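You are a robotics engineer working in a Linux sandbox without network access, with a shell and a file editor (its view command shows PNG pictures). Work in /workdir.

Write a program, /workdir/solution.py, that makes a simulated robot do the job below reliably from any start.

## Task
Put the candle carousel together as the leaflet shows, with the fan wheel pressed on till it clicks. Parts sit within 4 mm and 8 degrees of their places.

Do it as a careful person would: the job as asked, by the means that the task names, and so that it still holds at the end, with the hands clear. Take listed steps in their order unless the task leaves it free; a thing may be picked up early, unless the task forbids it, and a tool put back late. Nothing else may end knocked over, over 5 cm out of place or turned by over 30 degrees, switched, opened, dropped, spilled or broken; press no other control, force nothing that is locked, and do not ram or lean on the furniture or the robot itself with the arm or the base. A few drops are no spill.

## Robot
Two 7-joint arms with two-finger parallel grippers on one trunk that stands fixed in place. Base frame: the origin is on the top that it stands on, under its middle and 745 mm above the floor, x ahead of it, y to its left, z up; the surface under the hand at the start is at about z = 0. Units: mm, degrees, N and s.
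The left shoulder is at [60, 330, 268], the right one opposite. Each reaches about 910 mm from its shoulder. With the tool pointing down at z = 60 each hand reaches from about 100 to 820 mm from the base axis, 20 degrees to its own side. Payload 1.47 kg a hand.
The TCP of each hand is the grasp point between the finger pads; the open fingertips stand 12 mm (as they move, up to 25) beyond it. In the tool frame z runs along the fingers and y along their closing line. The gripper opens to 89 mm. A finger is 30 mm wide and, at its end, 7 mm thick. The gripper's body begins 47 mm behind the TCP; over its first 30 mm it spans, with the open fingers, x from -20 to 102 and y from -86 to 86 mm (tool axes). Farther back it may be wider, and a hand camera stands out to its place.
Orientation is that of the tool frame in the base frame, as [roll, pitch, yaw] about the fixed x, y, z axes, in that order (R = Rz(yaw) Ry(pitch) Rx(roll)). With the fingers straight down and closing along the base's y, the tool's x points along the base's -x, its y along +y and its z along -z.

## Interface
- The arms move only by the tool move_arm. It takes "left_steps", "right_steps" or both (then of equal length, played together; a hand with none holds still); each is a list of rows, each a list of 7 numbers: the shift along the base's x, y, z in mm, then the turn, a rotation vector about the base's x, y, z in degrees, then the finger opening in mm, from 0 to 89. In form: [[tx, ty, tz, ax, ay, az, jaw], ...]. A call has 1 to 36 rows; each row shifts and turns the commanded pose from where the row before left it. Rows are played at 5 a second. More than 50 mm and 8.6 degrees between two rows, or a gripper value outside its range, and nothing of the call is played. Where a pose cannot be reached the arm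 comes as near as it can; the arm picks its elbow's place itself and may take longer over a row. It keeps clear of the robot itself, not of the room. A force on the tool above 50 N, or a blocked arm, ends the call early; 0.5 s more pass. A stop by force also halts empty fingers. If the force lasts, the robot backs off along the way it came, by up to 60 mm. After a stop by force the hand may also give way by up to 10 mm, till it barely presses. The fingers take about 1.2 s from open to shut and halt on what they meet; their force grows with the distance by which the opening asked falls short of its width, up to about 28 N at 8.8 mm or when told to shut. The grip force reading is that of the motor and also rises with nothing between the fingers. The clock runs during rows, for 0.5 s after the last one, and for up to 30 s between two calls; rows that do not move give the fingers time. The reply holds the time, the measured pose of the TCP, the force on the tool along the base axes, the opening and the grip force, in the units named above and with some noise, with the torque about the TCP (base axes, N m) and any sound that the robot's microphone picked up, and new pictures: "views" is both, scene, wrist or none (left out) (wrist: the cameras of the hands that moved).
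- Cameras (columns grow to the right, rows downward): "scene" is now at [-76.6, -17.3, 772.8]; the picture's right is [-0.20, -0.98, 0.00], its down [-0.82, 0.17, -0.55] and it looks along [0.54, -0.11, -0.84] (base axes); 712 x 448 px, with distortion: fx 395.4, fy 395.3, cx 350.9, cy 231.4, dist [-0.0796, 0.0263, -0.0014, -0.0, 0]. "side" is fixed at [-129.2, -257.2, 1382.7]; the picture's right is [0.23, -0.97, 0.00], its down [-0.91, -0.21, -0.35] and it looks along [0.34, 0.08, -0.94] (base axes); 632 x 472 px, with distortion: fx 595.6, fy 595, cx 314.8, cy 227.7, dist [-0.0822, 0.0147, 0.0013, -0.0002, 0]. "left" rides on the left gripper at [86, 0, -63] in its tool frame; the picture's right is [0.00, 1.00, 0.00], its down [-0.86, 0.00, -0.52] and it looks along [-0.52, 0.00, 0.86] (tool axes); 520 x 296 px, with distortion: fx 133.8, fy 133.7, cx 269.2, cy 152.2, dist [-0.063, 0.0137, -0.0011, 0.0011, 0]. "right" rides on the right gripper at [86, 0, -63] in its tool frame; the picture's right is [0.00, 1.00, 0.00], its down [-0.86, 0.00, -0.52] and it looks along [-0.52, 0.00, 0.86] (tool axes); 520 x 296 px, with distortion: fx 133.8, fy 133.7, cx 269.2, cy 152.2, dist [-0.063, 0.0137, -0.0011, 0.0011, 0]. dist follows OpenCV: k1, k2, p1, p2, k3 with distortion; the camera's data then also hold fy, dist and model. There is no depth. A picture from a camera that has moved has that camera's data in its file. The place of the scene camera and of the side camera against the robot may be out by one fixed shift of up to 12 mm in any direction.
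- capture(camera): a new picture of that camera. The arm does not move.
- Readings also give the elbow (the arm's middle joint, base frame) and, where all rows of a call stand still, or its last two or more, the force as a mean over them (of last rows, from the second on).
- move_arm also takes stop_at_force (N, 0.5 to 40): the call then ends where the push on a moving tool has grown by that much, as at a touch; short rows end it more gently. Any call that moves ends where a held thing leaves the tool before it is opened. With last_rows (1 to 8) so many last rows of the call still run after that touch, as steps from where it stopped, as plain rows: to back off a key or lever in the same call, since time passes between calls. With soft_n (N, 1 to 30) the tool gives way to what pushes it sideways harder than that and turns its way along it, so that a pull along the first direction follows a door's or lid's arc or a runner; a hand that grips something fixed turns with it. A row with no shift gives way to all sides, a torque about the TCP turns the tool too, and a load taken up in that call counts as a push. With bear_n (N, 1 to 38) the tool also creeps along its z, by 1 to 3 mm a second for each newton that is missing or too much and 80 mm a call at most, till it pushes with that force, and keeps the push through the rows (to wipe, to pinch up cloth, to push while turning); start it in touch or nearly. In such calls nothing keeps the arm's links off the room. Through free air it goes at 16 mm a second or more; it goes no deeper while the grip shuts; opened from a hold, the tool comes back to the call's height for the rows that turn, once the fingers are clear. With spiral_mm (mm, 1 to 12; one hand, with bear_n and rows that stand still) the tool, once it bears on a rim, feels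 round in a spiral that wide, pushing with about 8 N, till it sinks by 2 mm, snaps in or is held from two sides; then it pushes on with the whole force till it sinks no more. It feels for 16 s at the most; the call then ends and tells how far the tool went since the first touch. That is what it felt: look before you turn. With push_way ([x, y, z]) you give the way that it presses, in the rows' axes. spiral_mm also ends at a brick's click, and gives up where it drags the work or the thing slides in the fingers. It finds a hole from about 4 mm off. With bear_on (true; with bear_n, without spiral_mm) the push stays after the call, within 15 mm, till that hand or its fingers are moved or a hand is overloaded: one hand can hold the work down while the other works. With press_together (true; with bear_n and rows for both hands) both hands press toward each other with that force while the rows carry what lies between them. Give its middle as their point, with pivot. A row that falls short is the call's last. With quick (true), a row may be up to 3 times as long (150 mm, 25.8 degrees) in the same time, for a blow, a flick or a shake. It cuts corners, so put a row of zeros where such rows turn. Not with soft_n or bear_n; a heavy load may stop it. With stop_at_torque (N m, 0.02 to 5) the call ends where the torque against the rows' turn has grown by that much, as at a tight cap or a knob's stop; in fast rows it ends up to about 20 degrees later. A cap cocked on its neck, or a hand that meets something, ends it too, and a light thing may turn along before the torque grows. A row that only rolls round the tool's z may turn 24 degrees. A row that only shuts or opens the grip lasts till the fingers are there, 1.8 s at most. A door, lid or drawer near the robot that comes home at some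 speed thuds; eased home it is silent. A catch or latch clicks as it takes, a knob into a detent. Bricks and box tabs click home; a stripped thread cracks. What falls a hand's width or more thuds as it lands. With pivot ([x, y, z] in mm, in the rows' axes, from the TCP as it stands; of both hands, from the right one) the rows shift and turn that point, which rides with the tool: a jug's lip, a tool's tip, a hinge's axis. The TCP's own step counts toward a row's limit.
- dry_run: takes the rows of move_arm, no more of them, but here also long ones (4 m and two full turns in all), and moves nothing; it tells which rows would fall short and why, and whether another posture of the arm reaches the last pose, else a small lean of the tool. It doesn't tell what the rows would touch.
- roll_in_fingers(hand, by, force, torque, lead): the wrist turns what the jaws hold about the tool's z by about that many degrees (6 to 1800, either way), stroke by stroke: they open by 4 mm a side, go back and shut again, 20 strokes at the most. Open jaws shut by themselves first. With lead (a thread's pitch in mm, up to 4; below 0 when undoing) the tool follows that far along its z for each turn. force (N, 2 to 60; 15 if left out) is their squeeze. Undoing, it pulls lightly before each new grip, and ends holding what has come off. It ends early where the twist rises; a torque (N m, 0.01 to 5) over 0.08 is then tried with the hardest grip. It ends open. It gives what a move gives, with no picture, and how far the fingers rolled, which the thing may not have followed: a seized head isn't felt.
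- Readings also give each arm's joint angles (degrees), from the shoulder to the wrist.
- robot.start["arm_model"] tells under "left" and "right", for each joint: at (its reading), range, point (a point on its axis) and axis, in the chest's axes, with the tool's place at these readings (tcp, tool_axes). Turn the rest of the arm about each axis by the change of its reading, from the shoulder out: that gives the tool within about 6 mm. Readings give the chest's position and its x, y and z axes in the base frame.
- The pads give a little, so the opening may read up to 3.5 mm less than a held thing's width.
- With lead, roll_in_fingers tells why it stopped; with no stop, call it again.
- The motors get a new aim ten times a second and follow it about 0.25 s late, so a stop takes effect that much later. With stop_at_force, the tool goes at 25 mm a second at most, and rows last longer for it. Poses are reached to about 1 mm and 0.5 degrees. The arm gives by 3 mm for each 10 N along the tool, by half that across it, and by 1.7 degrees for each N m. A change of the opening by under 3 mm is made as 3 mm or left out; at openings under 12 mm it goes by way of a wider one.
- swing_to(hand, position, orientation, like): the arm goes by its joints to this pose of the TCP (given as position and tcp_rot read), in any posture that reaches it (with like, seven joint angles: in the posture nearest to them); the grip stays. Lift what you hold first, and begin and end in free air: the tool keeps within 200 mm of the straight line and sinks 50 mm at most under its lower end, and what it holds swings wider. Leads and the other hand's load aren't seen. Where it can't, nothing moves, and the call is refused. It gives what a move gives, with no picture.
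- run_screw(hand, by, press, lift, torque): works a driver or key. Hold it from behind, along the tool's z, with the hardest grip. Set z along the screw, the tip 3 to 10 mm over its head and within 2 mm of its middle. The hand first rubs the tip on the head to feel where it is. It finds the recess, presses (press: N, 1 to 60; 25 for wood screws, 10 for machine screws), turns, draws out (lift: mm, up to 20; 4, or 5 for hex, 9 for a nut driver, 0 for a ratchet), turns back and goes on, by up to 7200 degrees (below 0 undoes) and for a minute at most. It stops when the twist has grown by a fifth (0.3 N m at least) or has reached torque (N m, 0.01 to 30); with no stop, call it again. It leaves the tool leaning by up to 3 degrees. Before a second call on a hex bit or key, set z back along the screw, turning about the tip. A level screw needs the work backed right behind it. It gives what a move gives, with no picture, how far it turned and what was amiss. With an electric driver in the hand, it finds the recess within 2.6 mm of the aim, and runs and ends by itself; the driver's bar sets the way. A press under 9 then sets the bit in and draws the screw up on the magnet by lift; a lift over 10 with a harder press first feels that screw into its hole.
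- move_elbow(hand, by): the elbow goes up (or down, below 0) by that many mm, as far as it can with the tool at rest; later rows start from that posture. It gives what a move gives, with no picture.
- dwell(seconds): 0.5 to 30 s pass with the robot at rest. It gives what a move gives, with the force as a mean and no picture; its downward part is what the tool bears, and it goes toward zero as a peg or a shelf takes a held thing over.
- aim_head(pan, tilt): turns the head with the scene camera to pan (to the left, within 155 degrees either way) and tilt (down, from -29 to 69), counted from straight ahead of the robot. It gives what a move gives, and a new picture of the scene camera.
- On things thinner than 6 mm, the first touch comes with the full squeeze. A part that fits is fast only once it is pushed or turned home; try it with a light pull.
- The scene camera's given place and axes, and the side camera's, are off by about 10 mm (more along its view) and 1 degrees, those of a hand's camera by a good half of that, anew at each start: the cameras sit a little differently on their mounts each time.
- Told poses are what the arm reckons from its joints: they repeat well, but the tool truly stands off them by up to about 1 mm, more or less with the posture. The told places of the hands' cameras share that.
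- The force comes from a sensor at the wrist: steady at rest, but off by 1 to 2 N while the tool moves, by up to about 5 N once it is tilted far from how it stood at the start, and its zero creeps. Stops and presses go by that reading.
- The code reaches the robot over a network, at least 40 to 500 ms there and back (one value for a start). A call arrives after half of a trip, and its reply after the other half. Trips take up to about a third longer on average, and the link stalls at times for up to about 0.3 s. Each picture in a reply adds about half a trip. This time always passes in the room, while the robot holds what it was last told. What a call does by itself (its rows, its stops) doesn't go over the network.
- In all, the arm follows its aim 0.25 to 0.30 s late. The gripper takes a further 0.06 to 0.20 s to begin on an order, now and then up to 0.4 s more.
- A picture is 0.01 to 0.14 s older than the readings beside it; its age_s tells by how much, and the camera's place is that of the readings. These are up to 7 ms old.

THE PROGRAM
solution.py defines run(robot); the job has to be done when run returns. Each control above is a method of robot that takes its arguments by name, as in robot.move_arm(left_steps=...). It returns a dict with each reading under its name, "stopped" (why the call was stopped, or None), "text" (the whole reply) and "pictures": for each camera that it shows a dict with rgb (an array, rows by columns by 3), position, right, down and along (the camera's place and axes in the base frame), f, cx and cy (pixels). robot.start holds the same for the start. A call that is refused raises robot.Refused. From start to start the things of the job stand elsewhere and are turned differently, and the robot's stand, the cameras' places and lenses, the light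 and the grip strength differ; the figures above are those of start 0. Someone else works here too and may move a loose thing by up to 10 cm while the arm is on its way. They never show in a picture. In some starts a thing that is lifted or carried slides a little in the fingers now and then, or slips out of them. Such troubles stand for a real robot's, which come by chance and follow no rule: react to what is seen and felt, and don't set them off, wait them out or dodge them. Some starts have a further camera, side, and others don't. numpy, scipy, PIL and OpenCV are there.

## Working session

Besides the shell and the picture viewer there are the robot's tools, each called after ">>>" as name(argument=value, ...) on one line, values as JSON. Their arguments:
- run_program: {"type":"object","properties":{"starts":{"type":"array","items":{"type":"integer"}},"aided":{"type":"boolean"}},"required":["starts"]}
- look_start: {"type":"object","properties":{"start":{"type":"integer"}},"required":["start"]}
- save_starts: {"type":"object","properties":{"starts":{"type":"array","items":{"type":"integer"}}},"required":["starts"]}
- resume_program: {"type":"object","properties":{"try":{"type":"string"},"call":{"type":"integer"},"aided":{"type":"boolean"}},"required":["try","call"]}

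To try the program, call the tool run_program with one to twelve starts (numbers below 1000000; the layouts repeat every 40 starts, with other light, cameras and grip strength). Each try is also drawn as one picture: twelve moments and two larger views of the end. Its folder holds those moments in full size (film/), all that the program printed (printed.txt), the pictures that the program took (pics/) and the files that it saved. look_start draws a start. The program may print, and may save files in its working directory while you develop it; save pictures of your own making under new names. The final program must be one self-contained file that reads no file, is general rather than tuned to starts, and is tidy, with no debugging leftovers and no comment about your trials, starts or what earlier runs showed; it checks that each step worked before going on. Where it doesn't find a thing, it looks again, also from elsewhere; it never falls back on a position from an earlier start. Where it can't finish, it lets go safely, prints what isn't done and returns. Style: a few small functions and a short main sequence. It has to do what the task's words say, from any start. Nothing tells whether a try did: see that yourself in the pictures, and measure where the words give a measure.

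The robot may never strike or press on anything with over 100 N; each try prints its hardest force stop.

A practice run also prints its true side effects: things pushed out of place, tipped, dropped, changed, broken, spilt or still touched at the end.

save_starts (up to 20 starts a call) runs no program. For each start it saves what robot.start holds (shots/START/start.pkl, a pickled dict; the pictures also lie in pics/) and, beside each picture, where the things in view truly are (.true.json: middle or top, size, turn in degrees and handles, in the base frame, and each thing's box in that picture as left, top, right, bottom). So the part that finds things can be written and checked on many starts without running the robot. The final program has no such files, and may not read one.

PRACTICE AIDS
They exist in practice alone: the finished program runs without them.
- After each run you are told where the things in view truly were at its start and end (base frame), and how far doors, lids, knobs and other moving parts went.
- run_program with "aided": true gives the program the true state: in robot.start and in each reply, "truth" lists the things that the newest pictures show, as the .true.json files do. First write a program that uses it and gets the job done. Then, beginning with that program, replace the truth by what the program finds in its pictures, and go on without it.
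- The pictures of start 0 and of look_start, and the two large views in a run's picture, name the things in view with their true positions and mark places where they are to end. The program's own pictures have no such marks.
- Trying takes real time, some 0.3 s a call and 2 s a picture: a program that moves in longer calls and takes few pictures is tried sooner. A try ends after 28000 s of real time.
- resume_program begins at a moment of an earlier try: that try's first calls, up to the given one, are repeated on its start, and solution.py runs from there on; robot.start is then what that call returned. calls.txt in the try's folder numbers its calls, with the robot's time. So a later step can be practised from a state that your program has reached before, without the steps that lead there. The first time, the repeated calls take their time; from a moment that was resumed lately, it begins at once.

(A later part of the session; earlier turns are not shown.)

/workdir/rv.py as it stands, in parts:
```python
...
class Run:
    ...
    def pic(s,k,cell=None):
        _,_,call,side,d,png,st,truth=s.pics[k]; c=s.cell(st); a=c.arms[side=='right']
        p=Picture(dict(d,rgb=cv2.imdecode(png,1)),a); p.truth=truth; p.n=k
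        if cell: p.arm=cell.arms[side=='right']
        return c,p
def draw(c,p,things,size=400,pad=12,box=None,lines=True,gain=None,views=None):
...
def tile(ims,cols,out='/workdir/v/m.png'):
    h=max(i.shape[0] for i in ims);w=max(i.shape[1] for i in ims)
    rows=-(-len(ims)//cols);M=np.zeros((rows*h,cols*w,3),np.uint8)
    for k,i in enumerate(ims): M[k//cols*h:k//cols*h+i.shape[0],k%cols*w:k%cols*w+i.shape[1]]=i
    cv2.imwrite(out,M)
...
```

View /workdir/runs/026_start10/film.png

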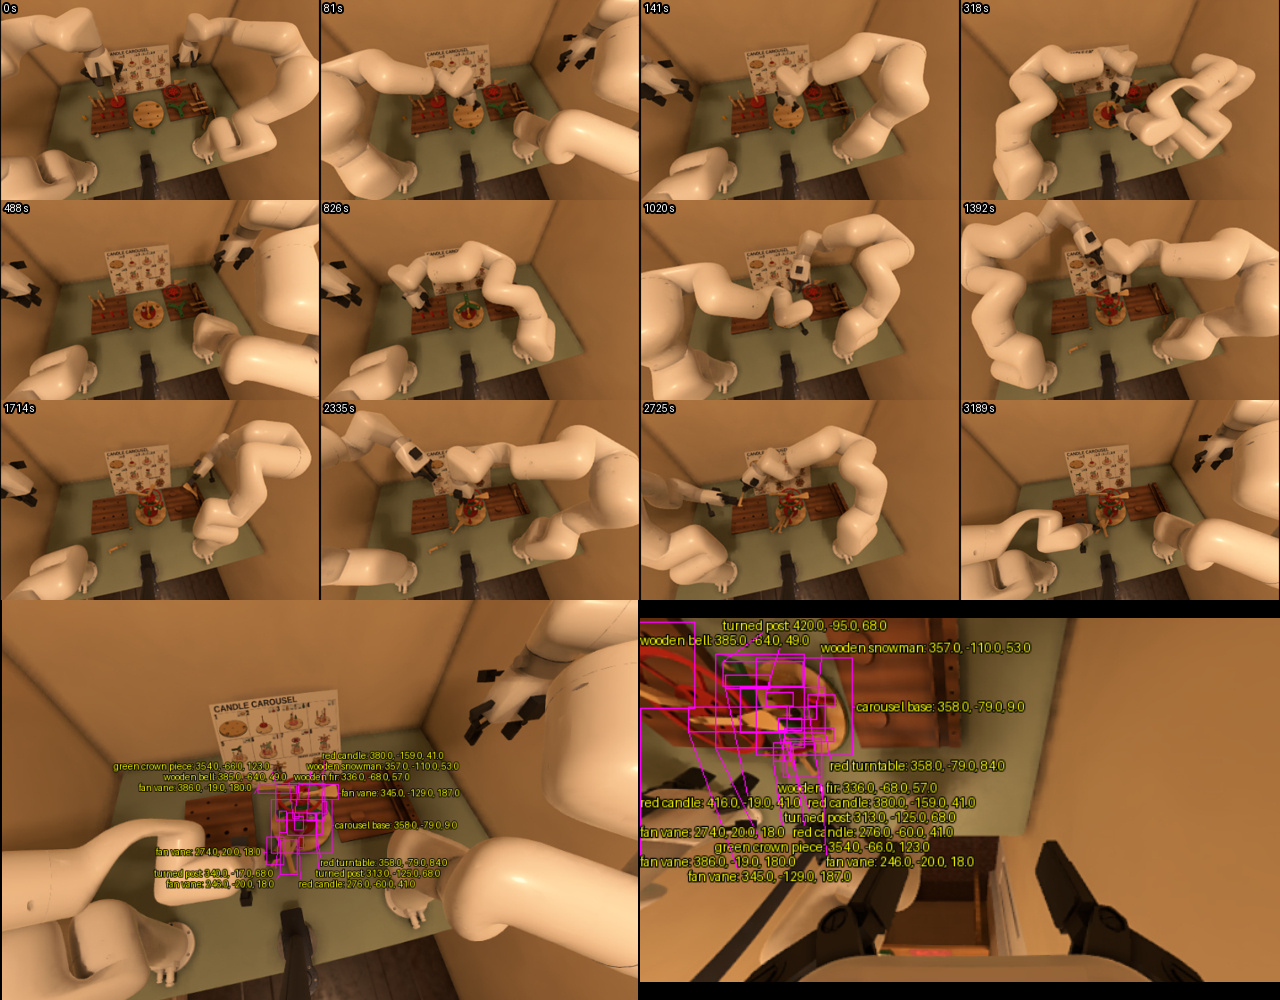

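```bash
cd /workdir; export OMP_NUM_THREADS=1; sed -n '/^ 569 /,/^ 584 /p;/^ 638 /,/^ 652 /p' runs/026_start10/trace.txt | cut -c1-170; cat > a1.py <<'E'
from rv import *
import sys
r=Run(sys.argv[1]); ks=[int(k) for k in sys.argv[2].split(',')]; kinds=sys.argv[3].split(',') if len(sys.argv)>3 else ['wheel','vane']
ims=[]
for k in ks:
    c,p=r.pic(k); th=[t for t in c.built+[a.held for a in c.arms if a.held] if t.kind in kinds]
    ims.append(draw(c,p,th,size=int(sys.argv[4]) if len(sys.argv)>4 else 420,pad=25))
tile(ims,min(3,len(ims)))
E
```

```text
 569  916       hold R w9.9 [-0.4 -0.1 -0.   0.  -0.   0.1] TRUTH [-0.1 -0.1  1.3] tilt 0/0
 570  918   hover R vane
 576  927     watchers R [310.3 -80.4 205.5 179.8   0.1  29.9] -> R L
 577  928     picture 124 R [310.1 -80.9 233.7 179.8   0.1  29.6] TRUTH [0.4 0.1 1.3] tilt 0/0
 578  929     picture 125 L [242.2  40.2 354.1 179.7  44.9 108.6] TRUTH [0.4 0.1 1.3] tilt 0/0
 578  930     carousel by wheel [-0.4 -0.9  0. ]
 578  930     fit register [-0.2  0.   0.  -0.  -0.  -0. ] 0.66
 578  930     fit register [-0.  0. -0. -0. -0. -0.] 0.68
 578  930     hold R w9.9 [-0.5  0.6 -0.   0.  -0.1  0. ] TRUTH [ 0.9 -0.5  1.3] tilt 0/0
 578  930     measure_held R -> 
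 578  930    -> [ 328.2  -70.8  168.    -0.    -0.  -150.3] R L
 578  930   insert R L vane [ 328.2  -70.8  168.    -0.    -0.  -150.3]
 580  937     lower R [ 328.2  -70.8  168.    -0.    -0.  -150.3] -> 0.96
 582  939   confirm R L vane vane[ 328.   -70.9  169.    -0.1   -0.1 -150.6] s0.94
 583  939     picture 126 R [309.8 -80.8 250.3 179.8   0.1  29.6] 
 584  940     picture 127 L [242.2  40.2 354.1 179.7  44.9 108.6] 
 638 1023       hold R w9.9 [-0.5 -0.2 -0.   0.  -0.  -0.1] TRUTH [-0.3  0.3  1.5] tilt 1/0
 639 1025   hover R vane
 645 1034     watchers R [ 345.1 -102.7  205.1  179.8    0.1   89.5] -> R L
 646 1035     picture 136 R [ 345.4 -102.7  233.1  179.9    0.2   89.6] TRUTH [-0.2 -0.5  1.1] tilt 0/0
 647 1037     picture 137 L [460.7 -48.2 353.6 179.9  45.   34.7] TRUTH [-0.2 -0.5  1.1] tilt 0/0
 647 1037     fit register [-0.2 -0.1  0.   0.  -0.  -0. ] 0.09
 647 1037     fit register [ 0.  -0.1  0.   0.   0.   0. ] 0.17
 647 1038     hold R w9.9 [-0.7  0.1  0.2 -0.   0.  -0. ] TRUTH [ 0.5 -0.5  0.8] tilt 0/0
 647 1038     measure_held R -> 
 647 1038    -> [345.5 -80.8 168.   -0.   -0.  -90.4] R L
 647 1038   insert R L vane [345.5 -80.8 168.   -0.   -0.  -90.4]
 650 1043     hold R w9.9 [ 0.  -0.1 14.1  0.   0.   0. ] TRUTH [  0.7  -0.3 -13.1] tilt 1/0
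 650 1043     lower R [345.5 -80.8 168.   -0.   -0.  -90.4] -> 10.00
 653 1047     picture 138 R [ 345.2 -101.9  247.8  179.7    0.    89.6] TRUTH [  0.6  -0.4 -12.7] tilt 1/0
 654 1048     picture 139 L [460.8 -48.1 353.6 179.9  45.   34.7] TRUTH [  0.6  -0.4 -12.7] tilt 1/0
 654 1049     fit register [-0.2 -0.1  0.   0.  -0.  -0. ] 0.09
 654 1049     fit register [ 0.2 -0.1 -0.   0.   0.   0. ] 0.17
 654 1049     measure_held R -> 
 656 1054     lower R [345.5 -80.8 168.   -0.   -0.  -90.4] -> 10.00
 659 1059     lower R [345.5 -80.8 168.   -0.   -0.  -90.4] -> 10.62
 662 1063     lower R [345.5 -80.8 168.   -0.   -0.  -90.4] -> 10.00
 665 1067     lower R [345.5 -80.8 168.   -0.   -0.  -90.4] -> 10.10
 668 1072     lower R [345.5 -80.8 168.   -0.   -0.  -90.4] -> 10.32
 671 1076     lower R [345.5 -80.8 168.   -0.   -0.  -90.4] -> 9.94
 674 1080     lower R [345.5 -80.8 168.   -0.   -0.  -90.4] -> 9.80
 677 1083     picture 140 R [ 344.3 -102.4  247.5  179.7    0.4   89.4] TRUTH [  0.3  -0.4 -12.8] tilt 1/0
 678 1084     picture 141 L [460.8 -48.1 353.6 179.9  45.   34.7] TRUTH [  0.3  -0.4 -12.8] tilt 1/0
 678 1086     fit register [-0.2 -0.   0.   0.  -0.  -0. ] 0.09
 678 1086     fit register [ 0.3 -0.  -0.   0.   0.   0. ] 0.16
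 678 1086     measure_held R -> 
 680 1091     lower R [345.5 -80.8 168.   -0.   -0.  -90.4] -> 10.15
 683 1096     lower R [345.5 -80.8 168.   -0.   -0.  -90.4] -> 10.14
 686 1100     lower R [345.5 -80.8 168.   -0.   -0.  -90.4] -> 9.89
 689 1105     lower R [345.5 -80.8 168.   -0.   -0.  -90.4] -> 10.14
 692 1108     lower R [345.5 -80.8 168.   -0.   -0.  -90.4] -> 10.03
 695 1112     lower R [345.5 -80.8 168.   -0.   -0.  -90.4] -> 9.86
 698 1115     lower R [345.5 -80.8 168.   -0.   -0.  -90.4] -> 9.69
 701 1119     lower R [345.5 -80.8 168.   -0.   -0.  -90.4] -> 10.62
 704 1123     lower R [345.5 -80.8 168.   -0.   -0.  -90.4] -> 9.83
 707 1127     lower R [345.5 -80.8 168.   -0.   -0.  -90.4] -> 10.00
 710 1130     lower R [345.5 -80.8 168.   -0.   -0.  -90.4] -> 10.46
 713 1134     lower R [345.5 -80.8 168.   -0.   -0.  -90.4] -> 10.60
 716 1139     lower R [345.5 -80.8 168.   -0.   -0.  -90.4] -> 9.70
 719 1142     lower R [345.5 -80.8 168.   -0.   -0.  -90.4] -> 10.48
 722 1146     lower R [345.5 -80.8 168.   -0.   -0.  -90.4] -> 9.70
 725 1150     lower R [345.5 -80.8 168.   -0.   -0.  -90.4] -> 10.20
 728 1153     lower R [345.5 -80.8 168.   -0.   -0.  -90.4] -> 10.00
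 731 1157     lower R [345.5 -80.8 168.   -0.   -0.  -90.4] -> 10.35
 734 1161     lower R [345.5 -80.8 168.   -0.   -0.  -90.4] -> 9.70
 737 1165     lower R [345.5 -80.8 168.   -0.   -0.  -90.4] -> 10.57
 740 1169     lower R [345.5 -80.8 168.   -0.   -0.  -90.4] -> 9.71
 743 1173     lower R [345.5 -80.8 168.   -0.   -0.  -90.4] -> 9.60
 746 1178     lower R [345.5 -80.8 168.   -0.   -0.  -90.4] -> 10.10
 749 1181     picture 142 R [ 344.9 -102.   246.8  179.4    0.1   89.7] TRUTH [  0.8  -0.2 -12.6] tilt 1/0
 750 1182     picture 143 L [460.8 -48.1 353.6 179.9  45.   34.7] TRUTH [  0.8  -0.2 -12.6] tilt 1/0
 750 1183     fit register [-0.2 -0.1  0.   0.  -0.  -0. ] 0.09
 750 1183     fit register [ 0.  -0.1  0.   0.   0.  -0. ] 0.16
 750 1183     measure_held R -> 
 750 1183     !! insert the vane does not go in
 750 1183   !! mount the vane does not go in
 750 1183 mount vane
 750 1183   hover R vane
 757 1194     watchers R [381.  -81.9 219.4 179.8   0.1 149.5] -> R L
 758 1195     picture 144 R [381.4 -81.7 247.4 179.7   0.1 149.5] TRUTH [  0.5  -0.3 -13. ] tilt 0/0
 759 1196     picture 145 L [494.9  14.2 354.7 179.8  45.1  50.3] TRUTH [  0.5  -0.3 -13. ] tilt 0/0
 759 1197     fit register [ 0.8  0.9  0.  -0.   0.   0. ] 0.10
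 759 1197     fit register [ 0.2  0.  -0.   0.   0.   0. ] 0.14
 759 1197     measure_held R -> 
 759 1197    -> [362.9 -70.9 168.   -0.    0.  -30.4] R L
 759 1197   insert R L vane [362.9 -70.9 168.   -0.    0.  -30.4]
 761 1201     hold R w9.9 [ 0.  -0.   1.6  0.   0.   0. ] TRUTH [  1.2  -0.2 -14. ] tilt 0/0
 761 1201     lower R [362.9 -70.9 168.   -0.    0.  -30.4] -> 10.00
 764 1204     picture 146 R [380.7 -82.1 249.  179.7   0.1 149.5] TRUTH [  1.   -0.1 -14. ] tilt 0/0
 765 1205     picture 147 L [495.5  13.3 354.8 179.8  45.1  50.3] TRUTH [  1.   -0.1 -15. ] tilt 0/0
 765 1206     fit register [ 0.9  0.8  0.  -0.   0.   0. ] 0.10
 765 1206     fit register [ 0.3 -0.1 -0.   0.   0.   0. ] 0.14
 765 1206     hold R w9.9 [ -5.7  -0.4  -8.6   0.  -14.9  -0. ] TRUTH [ 6.7  0.2 -6.4] tilt 0/15
 765 1206     measure_held R -> 
 767 1211     hold R w9.9 [-0.6  0.   2.2  0.   0.   0. ] TRUTH [ 7.5  0.2 -8.1] tilt 15/0
 767 1211     lower R [362.9 -70.9 168.   -0.    0.  -30.4] -> 10.00
 770 1215     lower R [362.9 -70.9 168.   -0.    0.  -30.4] -> 9.48
 773 1218     lower R [362.9 -70.9 168.   -0.    0.  -30.4] -> 11.10
 776 1222     lower R [362.9 -70.9 168.   -0.    0.  -30.4] -> 9.98
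 779 1225     lower R [362.9 -70.9 168.   -0.    0.  -30.4] -> 9.68
 782 1229     lower R [362.9 -70.9 168.   -0.    0.  -30.4] -> 9.38
 785 1233     lower R [362.9 -70.9 168.   -0.    0.  -30.4] -> 10.38
 788 1235     picture 148 R [383.7 -83.6 249.9 179.8 -15.2 149.2] TRUTH [ 7.3 -0.2 -7.6] tilt 15/0
 789 1237     picture 149 L [495.6  13.4 354.7 179.8  45.1  50.3] TRUTH [ 6.5  0.3 -7.9] tilt 15/0
 789 1237     fit register [-0.5  0.7 -0.  -0.  -0.   0. ] 0.12
 789 1237     fit register [ 0.3 -0.1 -0.   0.   0.   0. ] 0.14
 789 1238     hold R w9.9 [-1.5  0.7  0.4 -0.   0.7 -0. ] TRUTH [ 8.  -0.4 -8.3] tilt 15/1
 789 1238     measure_held R -> 
 791 1242     lower R [362.9 -70.9 168.   -0.    0.  -30.4] -> 10.01
 794 1247     lower R [362.9 -70.9 168.   -0.    0.  -30.4] -> 9.10
 797 1251     lower R [362.9 -70.9 168.   -0.    0.  -30.4] -> 10.13
 800 1256     lower R [362.9 -70.9 168.   -0.    0.  -30.4] -> 9.43
 803 1260     lower R [362.9 -70.9 168.   -0.    0.  -30.4] -> 9.42
 807 1267     lower R [362.9 -70.9 168.   -0.    0.  -30.4] -> 8.13
 808 1268     SHORT R [-1.2 -0.2 -4.   0.1  0.4 -0.1] [  35.7   -7.2   -4.5  123.5   12.4   70.6 -123.1] 'clock: 1561.4\nleft_position: [495.5, 13.4, 354.7]\nleft_tcp_rot
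 810 1271     lower R [362.9 -70.9 168.   -0.    0.  -30.4] -> 9.32
 814 1278     lower R [362.9 -70.9 168.   -0.    0.  -30.4] -> 7.56
 817 1282     lower R [362.9 -70.9 168.   -0.    0.  -30.4] -> 9.48
 820 1286     lower R [362.9 -70.9 168.   -0.    0.  -30.4] -> 9.38
 824 1295     lower R [362.9 -70.9 168.   -0.    0.  -30.4] -> 7.41
 828 1303     SHORT R [  0.5   0.7 -15.9  -0.7  -0.4  -0. ] [  35.1   -5.7   -4.   125.    12.2   67.8 -123.4] 'clock: 1595.8\nleft_position: [495.5, 13.4, 354.7]\nleft_t
 828 1303     lower R [362.9 -70.9 168.   -0.    0.  -30.4] -> -7.74
 830 1306   confirm R L vane vane[367.5 -71.6 160.3  -0.4  -0.7 -30.7] s0.91
 831 1307     picture 150 R [ 393.9  -88.5  256.  -179.7  -13.3  149.2] 
 832 1308     picture 151 L [495.6  13.4 354.7 179.8  45.1  50.3] 
 832 1310     levelled vane[356.1 -78.4 178.4 -29.6  11.8 -27.5] s0.58 -> vane[356.1 -78.4 178.4 -29.6  11.8 -27.5] s0.58
 832 1310     is_seated vane[356.1 -78.4 178.4 -29.6  11.8 -27.5] s0.58 vane -> False
 832 1310 mount vane
 832 1310   locate vane
 832 1310     look_closer vane[367.5 -71.6 160.3  -0.4  -0.7 -30.7] s0.91
 836 1316       picture 152 R [ 412.5 -113.3  284.8 -179.8   30.   -86.5] 
 839 1320       picture 153 R [ 393.2  -93.6  284.3 -179.8   30.2  173.5] 
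 839 1320       levelled vane[355.6 -78.5 179.  -35.4   8.6 -30.3] s0.55 -> vane[355.6 -78.5 179.  -35.4   8.6 -30.3] s0.55
 839 1320      -> vane[355.6 -78.5 179.  -35.4   8.6 -30.3] s0.55
 839 1320    -> vane[355.6 -78.5 179.  -35.4   8.6 -30.3] s0.55
 839 1320   is_seated vane[355.6 -78.5 179.  -35.4   8.6 -30.3] s0.55 vane -> False
 839 1320   pick_up vane[355.6 -78.5 179.  -35.4   8.6 -30.3] s0.55 vane
 839 1322     plan_pick vane[355.6 -78.5 179.  -35.4   8.6 -30.3] s0.55 vane -> cost 6.3 w10 tip[11.5  0.  14.3] z[-0.2  0.  -1. ] lean 30 R
 839 1322     take R vane[355.6 -78.5 179.  -35.4   8.6 -30.3] s0.55 cost 6.3 w10 tip[11.5  0.  14.3] z[-0.2  0.  -1. ] lean 30
 843 1326       picture 154 R [ 408.9  -62.9  258.6 -155.4  -18.   145.7] 
 843 1326       fit take [ 1.   2.2 -0.   0.   0.   3.9] 0.42
 846 1329       !! take the fingers missed the vane: they stood at 24 mm
 846 1329     drag vane[355.6 -78.5 179.  -35.4   8.6 -30.3] s0.55
 851 1342       SHORT R [ -0.3  -0.1 -22.6   0.    0.    0. ] [ 31.8  -6.9  -4.9 129.5  -0.6  57.5 -17.5] 'clock: 1650.5\nleft_position: [270.3, 366.7, 400.0]\nleft_tcp_r
 852 1343     !! pick_up the fingers missed the vane: they stood at 24 mm
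 852 1343   !! mount the fingers missed the vane: they stood at 24 mm
 852 1343 mount vane
 852 1343   locate vane
 852 1343     look_closer vane[ 259.7 -425.     8.6  -77.8   -1.6  141.7] s0.80
 857 1347       picture 155 R [ 219.4 -425.3  123.6 -180.    30.   -83.7] 
 862 1350       picture 156 R [ 232.  -396.2  123.6  179.9   30.    36.1] 
 862 1351       levelled vane[ 258.5 -425.9    3.9  -77.6   -3.7  141. ] s0.93 -> vane[ 258.5 -425.9    3.9  -77.6   -3.7  141. ] s0.93
 862 1351      -> vane[ 258.5 -425.9    3.9  -77.6   -3.7  141. ] s0.93
 862 1351    -> vane[ 258.5 -425.9    3.9  -77.6   -3.7  141. ] s0.93
 862 1351   is_seated vane[ 258.5 -425.9    3.9  -77.6   -3.7  141. ] s0.93 vane -> False
 862 1351   pick_up vane[ 258.5 -425.9    3.9  -77.6   -3.7  141. ] s0.93 vane
 862 1354     plan_pick vane[ 258.5 -425.9    3.9  -77.6   -3.7  141. ] s0.93 vane -> cost 6.0 w2 tip[85.  -2.6 14.5] z[0.  0.9 0.5] lean 43 R
 862 1354     take R vane[ 258.5 -425.9    3.9  -77.6   -3.7  141. ] s0.93 cost 6.0 w2 tip[85.  -2.6 14.5] z[0.  0.9 0.5] lean 43
 867 1360       picture 157 R [ 216.1 -348.4   66.4  137.6    3.7  -38.8] 
 867 1360       fit take [-0.1 -0.2  0.   0.  -0.   0.2] 0.52
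 870 1363       hold R w1.6 [ 0.   0.2  0.1 -0.   0.1 -0.1] 
 871 1365   hover R vane
 871 1365   hand_over R vane
 874 1370     take L vane[ 311.  -286.8  153.   -42.4  -21.6   41.9] s0.93 cost 2.2 w10 tip[22.   0.  13.8] z[ 0.  0. -1.] lean 46
 876 1372       REFUSED swing_to it found no way there; nothing moved
 886 1380       SHORT L [ 7.   5.   3.5 -0.3  0.1  1.3] [ 56.5  14.9  23.  112.3 -68.5  44.3 -19.6] 'clock: 1704.7\nleft_position: [280.3, -241.7, 220.8]\nleft_tcp_rot: [
 887 1381       SHORT L [ 6.   4.6  2.  -0.3  0.1  1.3] [ 56.6  15.   23.1 112.3 -68.6  44.3 -19.3] 'clock: 1705.6\nleft_position: [279.3, -242.1, 219.3]\nleft_tcp_rot: [
 887 1381       !! travel the left hand was held up: it fell short
 887 1381       !! take the left hand was held up: it fell short
 887 1381     !! hand_over the left hand was held up: it fell short
 887 1381   !! mount the left hand was held up: it fell short
 887 1381 mount vane
 887 1381   hover R vane
 887 1381   hand_over R vane
 890 1388     take L vane[ 364.3 -388.9  135.8  -73.2  -26.8   49.8] s0.93 cost 2.2 w10 tip[22.   0.  13.8] z[ 0.  0. -1.] lean 75
 894 1395       SHORT L [20.5 35.4 47.3  0.  -0.1 -0.2] [  73.    25.3    4.   108.3 -114.8   47.9   18.4] 'clock: 1722.0\nleft_position: [331.4, -297.1, 214.4]\nleft_tcp
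 894 1395       !! travel the left hand was held up: it fell short
 894 1395       !! take the left hand was held up: it fell short
 894 1395     !! hand_over the left hand was held up: it fell short
 894 1395   !! mount the left hand was held up: it fell short
 894 1395 mount vane
 894 1395   hover R vane
 894 1395   hand_over R vane
 898 1404     take L vane[ 383.8 -304.8  250.8  -67.6  -19.2  -18.2] s0.93 cost 2.2 w10 tip[22.   0.  13.8] z[ 0.  0. -1.] lean 69
 902 1411       picture 158 L [ 417.2 -236.6  286.2 -112.3   19.6  161.7] 
 903 1412       picture 159 R [ 450.9 -333.8  299.9  127.6   19.2  161.8] 
 903 1412       hold R w1.6 [-1.9 -2.5 11.7 -0.1 -7.6 -0.6] 
 903 1412       measure_held R -> 
 903 1412       fit take [ 1.2  1.9 -1.5  0.8 -0.1  1.6] 0.44
 903 1412       !! take the vane is not where it was
 903 1412     !! hand_over the vane is not where it was
 903 1412   !! mount the vane is not where it was
 903 1412 put_down R
 912 1428 mount vane
 912 1428   locate vane
 912 1428     look_closer vane[ 306.6 -492.7    7.9  -80.7   -2.1  165.4] s0.60
 917 1434       picture 160 R [ 270.  -504.1  123.1 -179.9   30.1  -33.7] 
 921 1437       picture 161 R [ 239.3 -501.9  122.2  179.9   30.1 -153.6] 
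 921 1437       levelled vane[ 306.9 -494.9    4.7  -76.7   -3.7  164.4] s0.73 -> vane[ 306.9 -494.9    4.7  -76.7   -3.7  164.4] s0.73
 921 1437      -> vane[ 306.9 -494.9    4.7  -76.7   -3.7  164.4] s0.73
 921 1437    -> vane[ 306.9 -494.9    4.7  -76.7   -3.7  164.4] s0.73
 921 1437   is_seated vane[ 306.9 -494.9    4.7  -76.7   -3.7  164.4] s0.73 vane -> False
 921 1437   pick_up vane[ 306.9 -494.9    4.7  -76.7   -3.7  164.4] s0.73 vane
 921 1442     plan_pick vane[ 306.9 -494.9    4.7  -76.7   -3.7  164.4] s0.73 vane -> cost 7.3 w2 tip[79.6 -1.8 15. ] z[0.2 0.9 0.5] lean 34 R
 921 1442     take R vane[ 306.9 -494.9    4.7  -76.7   -3.7  164.4] s0.73 cost 7.3 w2 tip[79.6 -1.8 15. ] z[0.2 0.9 0.5] lean 34
< truncated lines 206-551 >
... 457.3 -319.3  273.3  180.     0.2  136.3] 
1346 2043     picture 242 R [ 258.5 -303.6  273.8  179.9   -0.1   56.7] 
1348 2044     picture 243 R [ 308.4 -500.8  273.8 -179.8    0.   121.3] 
1350 2046     picture 244 R [ 419.9 -509.3  273.6 -179.9    0.1  104.8] 
1350 2046     find_parts 
1350 2056       find wheel[345.7 -60.8 178.    0.    0.   29.6] s1.00 vane[ 328.3  -70.6  168.    -0.    -0.  -150.4] s1.00 vane[345.5 -80.8 168.   -0.   -0.  -90.4] s1.0
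1350 2056     look_closer vane[ 454.5 -434.6   17.3  -92.2   -4.   -11.3] s0.65
1352 2061       picture 245 R [ 515.  -415.4  132.8  179.9   29.8   45.9] 
1355 2063       picture 246 R [ 501.3 -446.2  132.2 -179.9   29.9  -93.9] 
1355 2063       levelled vane[ 455.7 -434.8   14.2  -89.9   -5.8  -11. ] s0.61 -> vane[ 455.7 -434.8   14.2  -89.9   -5.8  -11. ] s0.61
1355 2063      -> vane[ 455.7 -434.8   14.2  -89.9   -5.8  -11. ] s0.61
1355 2063    -> vane[ 455.7 -434.8   14.2  -89.9   -5.8  -11. ] s0.61
1355 2063   is_seated vane[ 455.7 -434.8   14.2  -89.9   -5.8  -11. ] s0.61 vane -> False
1355 2063   pick_up vane[ 455.7 -434.8   14.2  -89.9   -5.8  -11. ] s0.61 vane
1355 2065     plan_pick vane[ 455.7 -434.8   14.2  -89.9   -5.8  -11. ] s0.61 vane -> cost 9.8 w2 tip[95.4  0.5 16.3] z[-0.3  0.8  0.5] lean 33 R
1355 2065     take R vane[ 455.7 -434.8   14.2  -89.9   -5.8  -11. ] s0.61 cost 9.8 w2 tip[95.4  0.5 16.3] z[-0.3  0.8  0.5] lean 33
1360 2069       picture 247 R [ 564.  -474.1   84.2 -149.3   11.7   -1. ] 
1360 2069       fit take [-0.2  0.4  0.  -0.   0.  -0.5] 0.34
1363 2071       hold R w1.6 [-0.2 -0.3  0.2  0.1  0.2  0.4] TRUTH [ 0.1  1.1 -0.6] tilt 88/90
1364 2073   hover R vane
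1364 2073   hand_over R vane
1367 2079     take L vane[363.6 190.1 160.2 -75.1  -8.2 -17. ] s0.61 cost 2.2 w10 tip[22.   0.  13.8] z[ 0.  0. -1.] lean 75
1372 2084       picture 248 L [ 404.4  259.4  183.6 -105.     8.1  163.1] TRUTH [-0.1  2.   0. ] tilt 73/75
1373 2085       picture 249 R [ 459.1  160.6  194.  -135.4    6.3   -3. ] TRUTH [ 0.2  1.5 -0.1] tilt 73/75
1373 2085       hold R w1.6 [ 0.1  0.   0.  -0.  -0.  -0. ] TRUTH [ 0.1  1.5 -0.1] tilt 73/75
1373 2085       measure_held R -> 
1373 2085       fit take [ 0.5  0.3  0.1 -1.1 -0.   1.2] 0.37
1376 2088       hold L w10.4 [-0.7  0.3  0.2  0.7 -1.4 -0.1] TRUTH [0.6 0.4 1.2] tilt 73/76
1380 2092   hover L vane
1384 2098     watchers L [310.  -39.6 206.6 179.9   0.  -30.2] -> L R
1385 2099     picture 250 L [309.9 -39.6 234.9 179.8   0.  -30.1] TRUTH [0.3 0.4 1.3] tilt 2/0
1386 2100     picture 251 R [ 252.2 -164.6  355.1  179.5   44.7 -106.4] TRUTH [0.3 0.4 1.3] tilt 2/0
1386 2101     fit register [ 0.4  0.1 -0.  -0.   0.  -0. ] 0.09
1386 2101     fit register [-0.  0.  0.  0.  0. -0.] 0.12
1386 2101     hold L w9.9 [ 0.7  0.1 -0.5 -0.   0.4  0. ] TRUTH [-0.3  0.3  1.9] tilt 2/1
1386 2101     measure_held L -> 
1386 2101    -> [328.4 -50.6 168.    0.   -0.  149.6] L R
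1386 2101   insert L R vane [328.4 -50.6 168.    0.   -0.  149.6]
1388 2106     stopped: move_arm stopped in row 25 (left hand): the force on the tool changed by as much as was asked; the commanded pose now lies on the row's line, as fa
1388 2106     lower L [328.4 -50.6 168.    0.   -0.  149.6] -> 0.66
1389 2107   heard: thud
1390 2108   confirm L R vane vane[329.  -50.4 168.7  -0.1  -0.1 149.8] s0.61
1391 2108     picture 252 L [ 310.2  -39.8  248.9 -179.9    0.6  -30. ] 
1392 2109     picture 253 R [ 252.2 -164.6  355.1  179.5   44.7 -106.4] 
1392 2110     levelled vane[259.    8.2 183.9  87.3   1.5 -30.1] s-0.73 -> vane[259.    8.2 183.9  87.3   1.5 -30.1] s-0.73
1392 2110 mount vane
1392 2110   locate vane
1392 2110     look_closer vane[329.  -50.4 168.7  -0.1  -0.1 149.8] s0.61
1395 2114       picture 254 L [ 305.3  -19.7  289.2 -179.8   29.7    8.9] 
1398 2117       picture 255 L [ 269.7  -19.2  288.8 -179.8   29.8  168.9] 
1398 2119       find vane vane[ 328.3  -70.6  168.    -0.    -0.  -150.4] s1.00 vane[345.5 -80.8 168.   -0.   -0.  -90.4] s1.00 finial[258.1  60.8   1.   -3.6   8.3   6.8
1401 2122     picture 256 L [ 223.4    5.2  273.7 -179.9    0.2 -100.5] 
1403 2124     picture 257 L [ 395.4    2.4  273.2 -180.    -0.2 -106.9] 
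1405 2127     picture 258 L [411.1 175.8 273.6 179.7  -0.1 -62.6] 
1407 2129     picture 259 L [ 242.5  175.8  273.7  179.9   -0.2 -132.2] 
1409 2130     picture 260 L [238.9 370.6 274.  179.7   0.  -62.7] 
1411 2132     picture 261 L [428.4 398.5 273.7 179.8  -0.1 -96. ] 
1416 2136     picture 262 R [ 243.2 -130.7  273.5 -179.9    0.   121. ] 
1418 2138     picture 263 R [ 436.2 -119.   274.1 -179.9    0.   106.1] 
1420 2140     picture 264 R [ 431.5 -313.4  273.7 -179.9    0.    66.6] 
1423 2143     picture 265 R [ 208.8 -321.   273.6 -179.7    0.4   62.5] 
1425 2145     picture 266 R [ 271.8 -519.7  273.4 -179.8   -0.2   80. ] 
1427 2147     picture 267 R [ 485.9 -496.1  273.6 -179.9    0.2   79. ] 
1427 2147     find_parts 
1427 2156       find wheel[345.7 -60.8 178.    0.    0.   29.6] s1.00 vane[ 328.3  -70.6  168.    -0.    -0.  -150.4] s1.00 vane[345.5 -80.8 168.   -0.   -0.  -90.4] s1.0
1427 2156     look_closer vane[204.2  -5.    9.1 -93.3 -21.   19.5] s0.57
1433 2164       picture 268 L [ 256.6   10.3  132.2 -179.9   10.   144.7] 
1437 2168       picture 269 L [ 274.  -103.5  240.7  179.9   30.   -75.3] 
1437 2170       find vane vane[ 328.3  -70.6  168.    -0.    -0.  -150.4] s1.00 vane[345.5 -80.8 168.   -0.   -0.  -90.4] s1.00 finial[255.3  62.2   0.6   9.3   8.2  59.9
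1437 2170       levelled vane[205.1  -5.8   8.1 -93.4 -21.5  20.3] s0.49 -> vane[205.1  -5.8   8.1 -93.4 -21.5  20.3] s0.49
1437 2170      -> vane[205.1  -5.8   8.1 -93.4 -21.5  20.3] s0.49
1437 2170    -> vane[205.1  -5.8   8.1 -93.4 -21.5  20.3] s0.49
1437 2170   is_seated vane[205.1  -5.8   8.1 -93.4 -21.5  20.3] s0.49 vane -> False
1437 2170   pick_up vane[205.1  -5.8   8.1 -93.4 -21.5  20.3] s0.49 vane
1437 2179     plan_pick vane[205.1  -5.8   8.1 -93.4 -21.5  20.3] s0.49 vane -> cost 8.2 w2 tip[79.6 -1.8 15. ] z[0.2 0.9 0.5] lean 32 L
1437 2179     take L vane[205.1  -5.8   8.1 -93.4 -21.5  20.3] s0.49 cost 8.2 w2 tip[79.6 -1.8 15. ] z[0.2 0.9 0.5] lean 32
1443 2188       picture 270 L [ 231.5   17.2  103.7  177.    31.4 -160.2] 
1443 2188       fit take [-0.2  0.7  0.   0.   0.  -1. ] 0.56
1446 2193       hold L w1.6 [-0.2  1.1 -1.1 24.1 -0.3 -3.3] TRUTH [ 0.1 -0.4 -2.3] tilt 114/115
1447 2197   hover L vane
1447 2197   hand_over L vane
1452 2204     take R vane[ 497.   126.9  172.4  -57.3   10.9 -162.1] s0.49 cost 2.3 w10 tip[22.   0.  13.8] z[ 0.  0. -1.] lean 58
1456 2210       picture 271 R [ 489.7   52.9  211.7 -122.6  -10.8   18. ] TRUTH [-0.8 -0.5 -2.7] tilt 56/58
1457 2211       picture 272 L [419.5 112.7 179.  118.7  -6.4   8.9] TRUTH [-0.5 -0.7 -2.4] tilt 56/58
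1457 2211       hold L w1.6 [-0.4 -0.2 -2.5  0.   0.9  0.2] TRUTH [-0.1 -0.6  0.1] tilt 56/58
1457 2211       measure_held L -> 
1457 2212       fit take [ 0.   0.  -0.   0.3 -0.1  0.1] 0.47
1460 2215       hold R w10.4 [-0.1 -0.4 -0.2  0.3 -0.  -0.2] TRUTH [-0.  -1.   0.3] tilt 56/58
1464 2220   hover R vane
1468 2227     watchers R [309.6 -40.1 206.8 179.9   0.  -30.2] -> R L
1469 2228     picture 273 R [309.5 -40.6 234.6 179.9  -0.1 -29.9] TRUTH [-0.8  0.6  0.8] tilt 2/0
1470 2229     picture 274 L [366.9  94.9 355.3 179.9  45.1  55.1] TRUTH [-0.8  0.6  0.8] tilt 2/0
1470 2230     fit register [ 0.4 -0.1 -0.   0.   0.  -0. ] 0.07
1470 2230     fit register [-0.2 -0.3  0.   0.   0.   0. ] 0.14
1470 2230     hold R w9.9 [-1.1  0.7 -0.7 -0.  -0.1  0. ] TRUTH [ 0.3 -0.1  1.5] tilt 2/0
1470 2230     measure_held R -> 
1470 2230    -> [328.4 -50.6 168.    0.   -0.  149.6] R L
1470 2230   insert R L vane [328.4 -50.6 168.    0.   -0.  149.6]
1472 2237     lower R [328.4 -50.6 168.    0.   -0.  149.6] -> 1.14
1473 2239   heard: thud
1474 2240   confirm R L vane vane[328.6 -49.9 169.1  -0.    0.1 149.8] s0.49
1475 2241     picture 275 R [310.4 -40.4 249.9 179.9  -0.1 -29.9] 
1476 2242     picture 276 L [366.9  94.9 355.3 179.9  45.1  55.1] 
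1476 2243     levelled vane[253.6   0.5 197.1 -97.6   8.1 -43. ] s-0.59 -> vane[253.6   0.5 197.1 -97.6   8.1 -43. ] s-0.59
1476 2243 mount vane
1476 2243   locate vane
1476 2243     look_closer vane[328.6 -49.9 169.1  -0.    0.1 149.8] s0.49
1480 2247       picture 277 L [300.4 -17.3 292.5 180.   30.   23.8] 
1483 2250       picture 278 L [ 265.4  -26.1  292.7 -179.9   29.9 -176.1] 
1483 2252       find vane vane[ 328.3  -70.6  168.    -0.    -0.  -150.4] s1.00 vane[345.5 -80.8 168.   -0.   -0.  -90.4] s1.00 finial[255.3  62.2   0.6   9.3   8.2  59.9
1486 2257     picture 279 L [ 268.9   -2.2  273.8 -179.9    0.2  -63.7] 
1488 2259     picture 280 L [462.9  10.8 273.6 180.   -0.1 -42.3] 
1490 2261     picture 281 L [ 424.9  205.1  273.9  179.8    0.1 -106.6] 
1492 2263     picture 282 L [ 225.   196.8  273.3 -179.9   -0.3  -80.1] 
1494 2265     picture 283 L [ 316.2  371.1  273.7 -179.8   -0.1  -76.9] 
1496 2267     picture 284 L [ 451.1  371.7  273.6 -180.     0.2 -120.3] 
1501 2272     picture 285 R [ 266.8 -112.8  273.8  179.9    0.1  109.7] 
1503 2274     picture 286 R [ 465.4 -128.5  273.5 -179.9   -0.1   79.8] 
1505 2276     picture 287 R [ 419.6 -310.   273.9  179.9    0.   102.8] 
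1507 2278     picture 288 R [ 313.4 -331.1  274.1 -179.8    0.1  118.5] 
1510 2282     picture 289 R [ 213.5 -526.6  273.8  179.7    0.2  138. ] 
1512 2285     picture 290 R [ 450.5 -525.7  273.5  180.     0.    45.9] 
1512 2285     find_parts 
1512 2295       find wheel[345.7 -60.8 178.    0.    0.   29.6] s1.00 vane[ 328.3  -70.6  168.    -0.    -0.  -150.4] s1.00 vane[345.5 -80.8 168.   -0.   -0.  -90.4] s1.0
1512 2295     look_closer vane[200.6 -33.    0.1 -47.7 -10.9   5. ] s0.36
1517 2303       picture 291 L [ 237.5  -16.6  180.4 -180.     9.9  179.3] 
1521 2306       picture 292 L [248.7 -20.2 180.2 180.    9.9 -40.8] 
1521 2308       find vane vane[ 328.3  -70.6  168.    -0.    -0.  -150.4] s1.00 vane[345.5 -80.8 168.   -0.   -0.  -90.4] s1.00 finial[259.7  61.6   1.4  -0.8   4.7  25.2
1524 2312     picture 293 L [275.1  -7.4 273.8 179.9  -0.1 -98.3] 
1526 2314     picture 294 L [ 412.7    2.7  273.6 -180.     0.1 -119.8] 
1528 2316     picture 295 L [418.8 192.8 273.6 179.8   0.1 -53.2] 
1530 2318     picture 296 L [294.2 193.2 273.8 179.9   0.  -95.8] 
1532 2320     picture 297 L [ 317.6  375.6  273.6 -180.    -0.1 -132.9] 
1534 2322     picture 298 L [449.6 394.5 273.7 179.8   0.  -82.9] 
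1538 2325     picture 299 R [ 216.6 -105.3  273.3 -179.9    0.1  134.2] 
1540 2328     picture 300 R [ 412.2 -139.5  273.2 -179.9   -0.3  130.7] 
1542 2330     picture 301 R [ 386.1 -319.7  273.4 -179.9   -0.1  128. ] 
1544 2332     picture 302 R [ 296.3 -307.1  274.1 -179.9    0.    86.7] 
1546 2333     picture 303 R [ 289.9 -513.4  273.7 -179.8    0.1   41.9] 
1548 2335     picture 304 R [ 462.3 -496.   273.5 -179.9   -0.1  137.2] 
1548 2335     find_parts 
1548 2345       find wheel[345.7 -60.8 178.    0.    0.   29.6] s1.00 vane[ 328.3  -70.6  168.    -0.    -0.  -150.4] s1.00 vane[345.5 -80.8 168.   -0.   -0.  -90.4] s1.0
1548 2345     look_closer vane[251.8  62.8  23.2 152.6  -8.1 -55.4] s0.34
1554 2352       picture 305 L [ 256.5   17.4  122.  -179.9   29.9  171.3] 
1559 2357       picture 306 L [ 295.2   73.   164.2 -179.8   30.    71.4] 
1559 2359       find vane vane[ 328.3  -70.6  168.    -0.    -0.  -150.4] s1.00 vane[345.5 -80.8 168.   -0.   -0.  -90.4] s1.00 finial[261.2  63.1   0.9   0.1   1.   16.4
1559 2359     !! locate no vane is to be seen
1559 2359   !! mount no vane is to be seen
1559 2359 mount vane
1559 2359   locate vane
1562 2363     picture 307 L [ 205.9  -19.5  273.3  179.8    0.  -137. ] 
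1564 2365     picture 308 L [489.6  15.6 273.9 179.9   0.1 -49.1] 
1566 2367     picture 309 L [ 444.9  185.6  273.9 -179.8   -0.1  -99.9] 
1568 2368     picture 310 L [ 313.8  188.6  273.5 -180.     0.   -93.1] 
1570 2371     picture 311 L [ 256.8  389.6  273.3 -180.     0.1 -134. ] 
1572 2373     picture 312 L [ 412.8  402.3  273.7 -180.     0.  -104.6] 
1576 2376     picture 313 R [ 299.8 -121.6  274.1  179.9   -0.    58.6] 
1578 2378     picture 314 R [ 427.2 -122.9  273.7 -179.9    0.2  115.1] 
1580 2380     picture 315 R [ 443.5 -313.6  273.6  179.9    0.   127. ] 
1582 2381     picture 316 R [ 260.1 -313.   273.5  179.7   -0.1  106. ] 
1584 2383     picture 317 R [ 275.5 -527.3  273.5 -179.9   -0.2   68. ] 
1586 2385     picture 318 R [ 437.9 -513.4  273.7  180.    -0.2  107.5] 
1586 2385     find_parts 
1586 2395       find wheel[345.7 -60.8 178.    0.    0.   29.6] s1.00 vane[ 328.3  -70.6  168.    -0.    -0.  -150.4] s1.00 vane[345.5 -80.8 168.   -0.   -0.  -90.4] s1.0
1586 2395     look_closer vane[252.   62.5  22.8 151.3  -7.9 -54.9] s0.31
1589 2401 Traceback (most recent call last):
  File "solution.py", line 1777, in run
    try: _run(Proxy(robot))
         ~~~~^^^^^^^^^^^^^^
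  File "solution.py", line 1670, in run
    while steps and assemble(cell, steps[0]):
                    ~~~~~~~~^^^^^^^^^^^^^^^^
  File "solution.py", line 1657, in assemble
    worked = attempt(mount, cell, step)
  File "solution.py", line 34, in attempt
    action(*arguments)
    ~~~~~~^^^^^^^^^^^^
  File "solution.py", line 1726, in w
    try: r=f(*a,**k)
           ~^^^^^^^^
  File "solution.py", line 1611, in mount
    part = locate(cell, step.kind)
  File "solution.py", line 1726, in w
    try: r=f(*a,**k)
           ~^^^^^^^^
  File "solution.py", line 1325, in locate
    part = look_closer(cell, part)
  File "solution.py", line 1726, in w
    try: r=f(*a,**k)
           ~^^^^^^^^
  File "solution.py", line 1298, in look_closer
    pictures, aim = close_ups(cell, part), part.middle()
                    ~~~~~~~~~^^^^^^^^^^^^
  File "solution.py", line 1726, in w
    try: r=f(*a,**k)
           ~^^^^^^^^
  File "solution.py", line 1265, in close_ups
    while len(pictures) < count and (best := visit(cell, arm, tools, joints, costs)) is not None:
                                             ~~~~~^^^^^^^^^^^^^^^^^^^^^^^^^^^^^^^^^
  File "solution.py", line 1252, in visit
    travel(cell, arm, tools[best], joints[best])
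    ~~~~~~^^^^^^^^^^^^^^^^^^^^^^^^^^^^^^^^^^^^^^
  File "solution.py", line 1726, in w
    try: r=f(*a,**k)
           ~^^^^^^^^
  File "solution.py", line 941, in travel
    stopped = stopped or arm.swing(posture)
                         ~~~~~~~~~^^^^^^^^^
  File "solution.py", line 754, in swing
    reply = self.robot.swing_to(hand=self.side, position=way[-1, :3, 3].tolist(), orientation=angles.tolist(), like=posture.tolist())
  File "solution.py", line 1704, in f
    if time.time()-Dev.t0>CAP: raise RuntimeError('out of time')
                               ^^^^^^^^^^^^^^^^^^^^^^^^^^^^^^^^^
RuntimeError: out of time

1589 2401 cpu {'travel': 21, 'examine': 69, 'find_furniture': 10, 'calibrate': 3, 'find': 95, 'find_parts': 67, 'survey': 36, 'close_ups': 21, 'levelled': 0, 'look_closer
```

```bash
cd /workdir; export OMP_NUM_THREADS=1; awk '$1>=616 && $1<=627' runs/026_start10/trace.txt | cut -c1-190; python a1.py 026_start10 125,127,136,137,146,147
```

```text
 616  992       hold R w13.3 [-1.4 -0.2  0.   0.   0.  -0. ] 
 617  994   hover R vane
 617  994   hand_over R vane
 617  995     put_down R
 624 1008     !! hand_over the other hand cannot take the vane
 624 1008   !! mount the other hand cannot take the vane
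 624 1008 mount vane
 624 1008   locate vane
 624 1008     look_closer vane[ 349.9 -450.7   18.3  -20.4   -3.    89.2] s0.66
 625 1009       SHORT R [  0.9   0.1 -71.2   0.    0.    0. ] [ 71.   14.7   7.5 108.7  -1.2  59.9 -24.9] 'clock: 1286.3\nleft_position: [270.1, 367.7, 399.5]\nleft_tcp_rot: [179.9, 0.2, -0.
```

View /workdir/v/m.png

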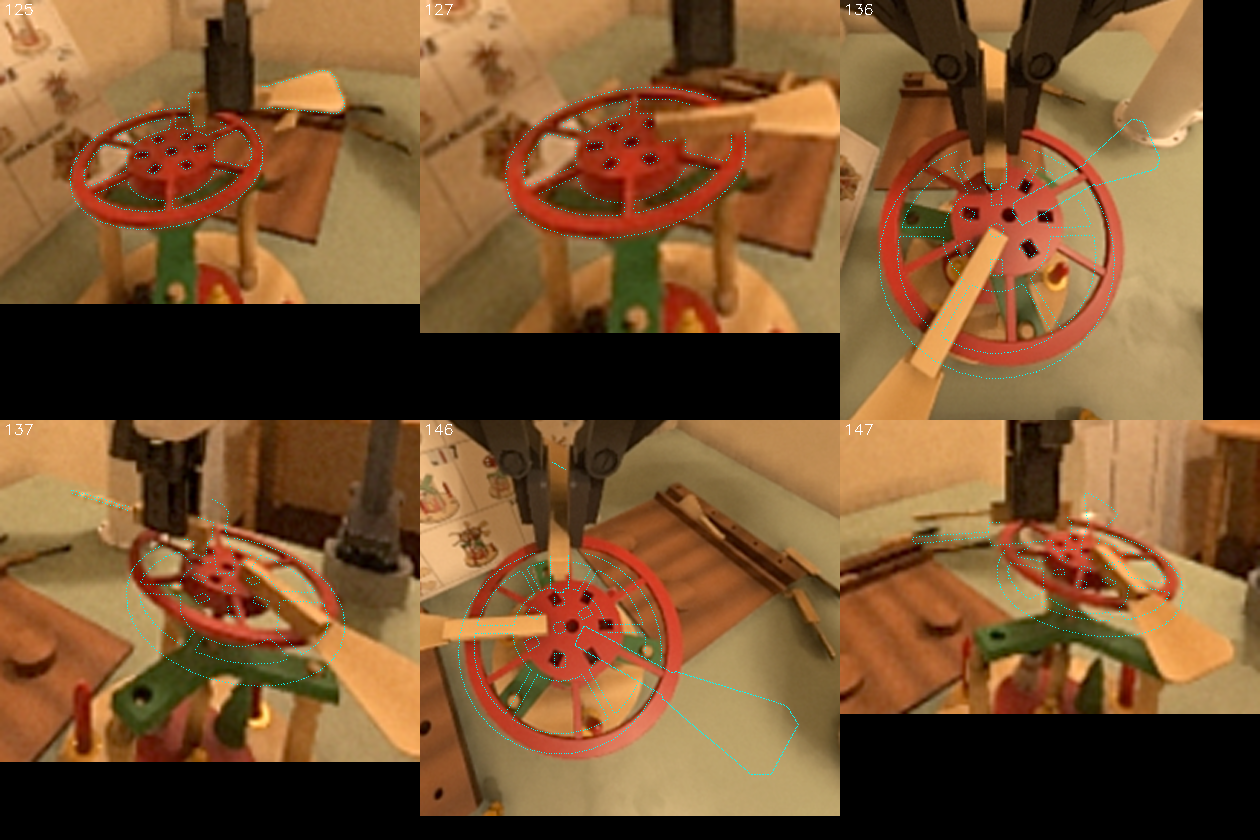

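```bash
cd /workdir; ls runs/026_start10; sed -n '615,626p' runs/026_start10/calls.txt | cut -c1-220; grep -h "SHORT" runs/026_start10/trace.txt | sed -n 2p | cut -c100-700; for d in runs/026_start*; do echo $d $(grep -c SHORT $d/trace.txt) $(grep -c REFUSED $d/trace.txt) $(grep -c "fell short" $d/trace.txt); done; grep -h REFUSED runs/026_start*/trace.txt | cut -c11- | sed -E 's/^ +//' | sort | uniq -c | sort -rn | head
```

```text
calls.txt
data.pkl
film
film.png
pics
printed.txt
solution.py
trace.txt
615 1261.8 s move_arm
616 1263.5 s move_arm
617 1266.7 s move_arm
618 1270.0 s move_arm
619 1272.0 s swing_to
620 1274.0 s swing_to
621 1276.3 s move_arm
622 1280.8 s move_arm
623 1282.5 s move_arm
624 1284.5 s move_arm
625 1286.3 s move_arm
626 1288.1 s swing_to
1071.0\nleft_position: [469.0, -258.3, 122.5]\nleft_tcp_rot: [-179.8, 0.1, -60.1]\nleft_wrist_force: [-0.2, 0.2, -0.5]\nleft_moment: [-0.05, -0.06, -0.01]\nleft_gripper_width: 60.8\nleft_gripper_force: 26.5\nleft_joint angles: [55.2, 69.7, 0.3, 25.1, -0.5, 85.'
runs/026_start10 16 3 8
runs/026_start12 14 0 0
runs/026_start13 11 1 4
runs/026_start14 8 1 0
runs/026_start15 26 4 35
runs/026_start16 8 1 5
runs/026_start17 10 1 4
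runs/026_start18 6 0 4
runs/026_start5 5 2 0
runs/026_start9 5 1 4
     14 REFUSED swing_to it found no way there; nothing moved
```

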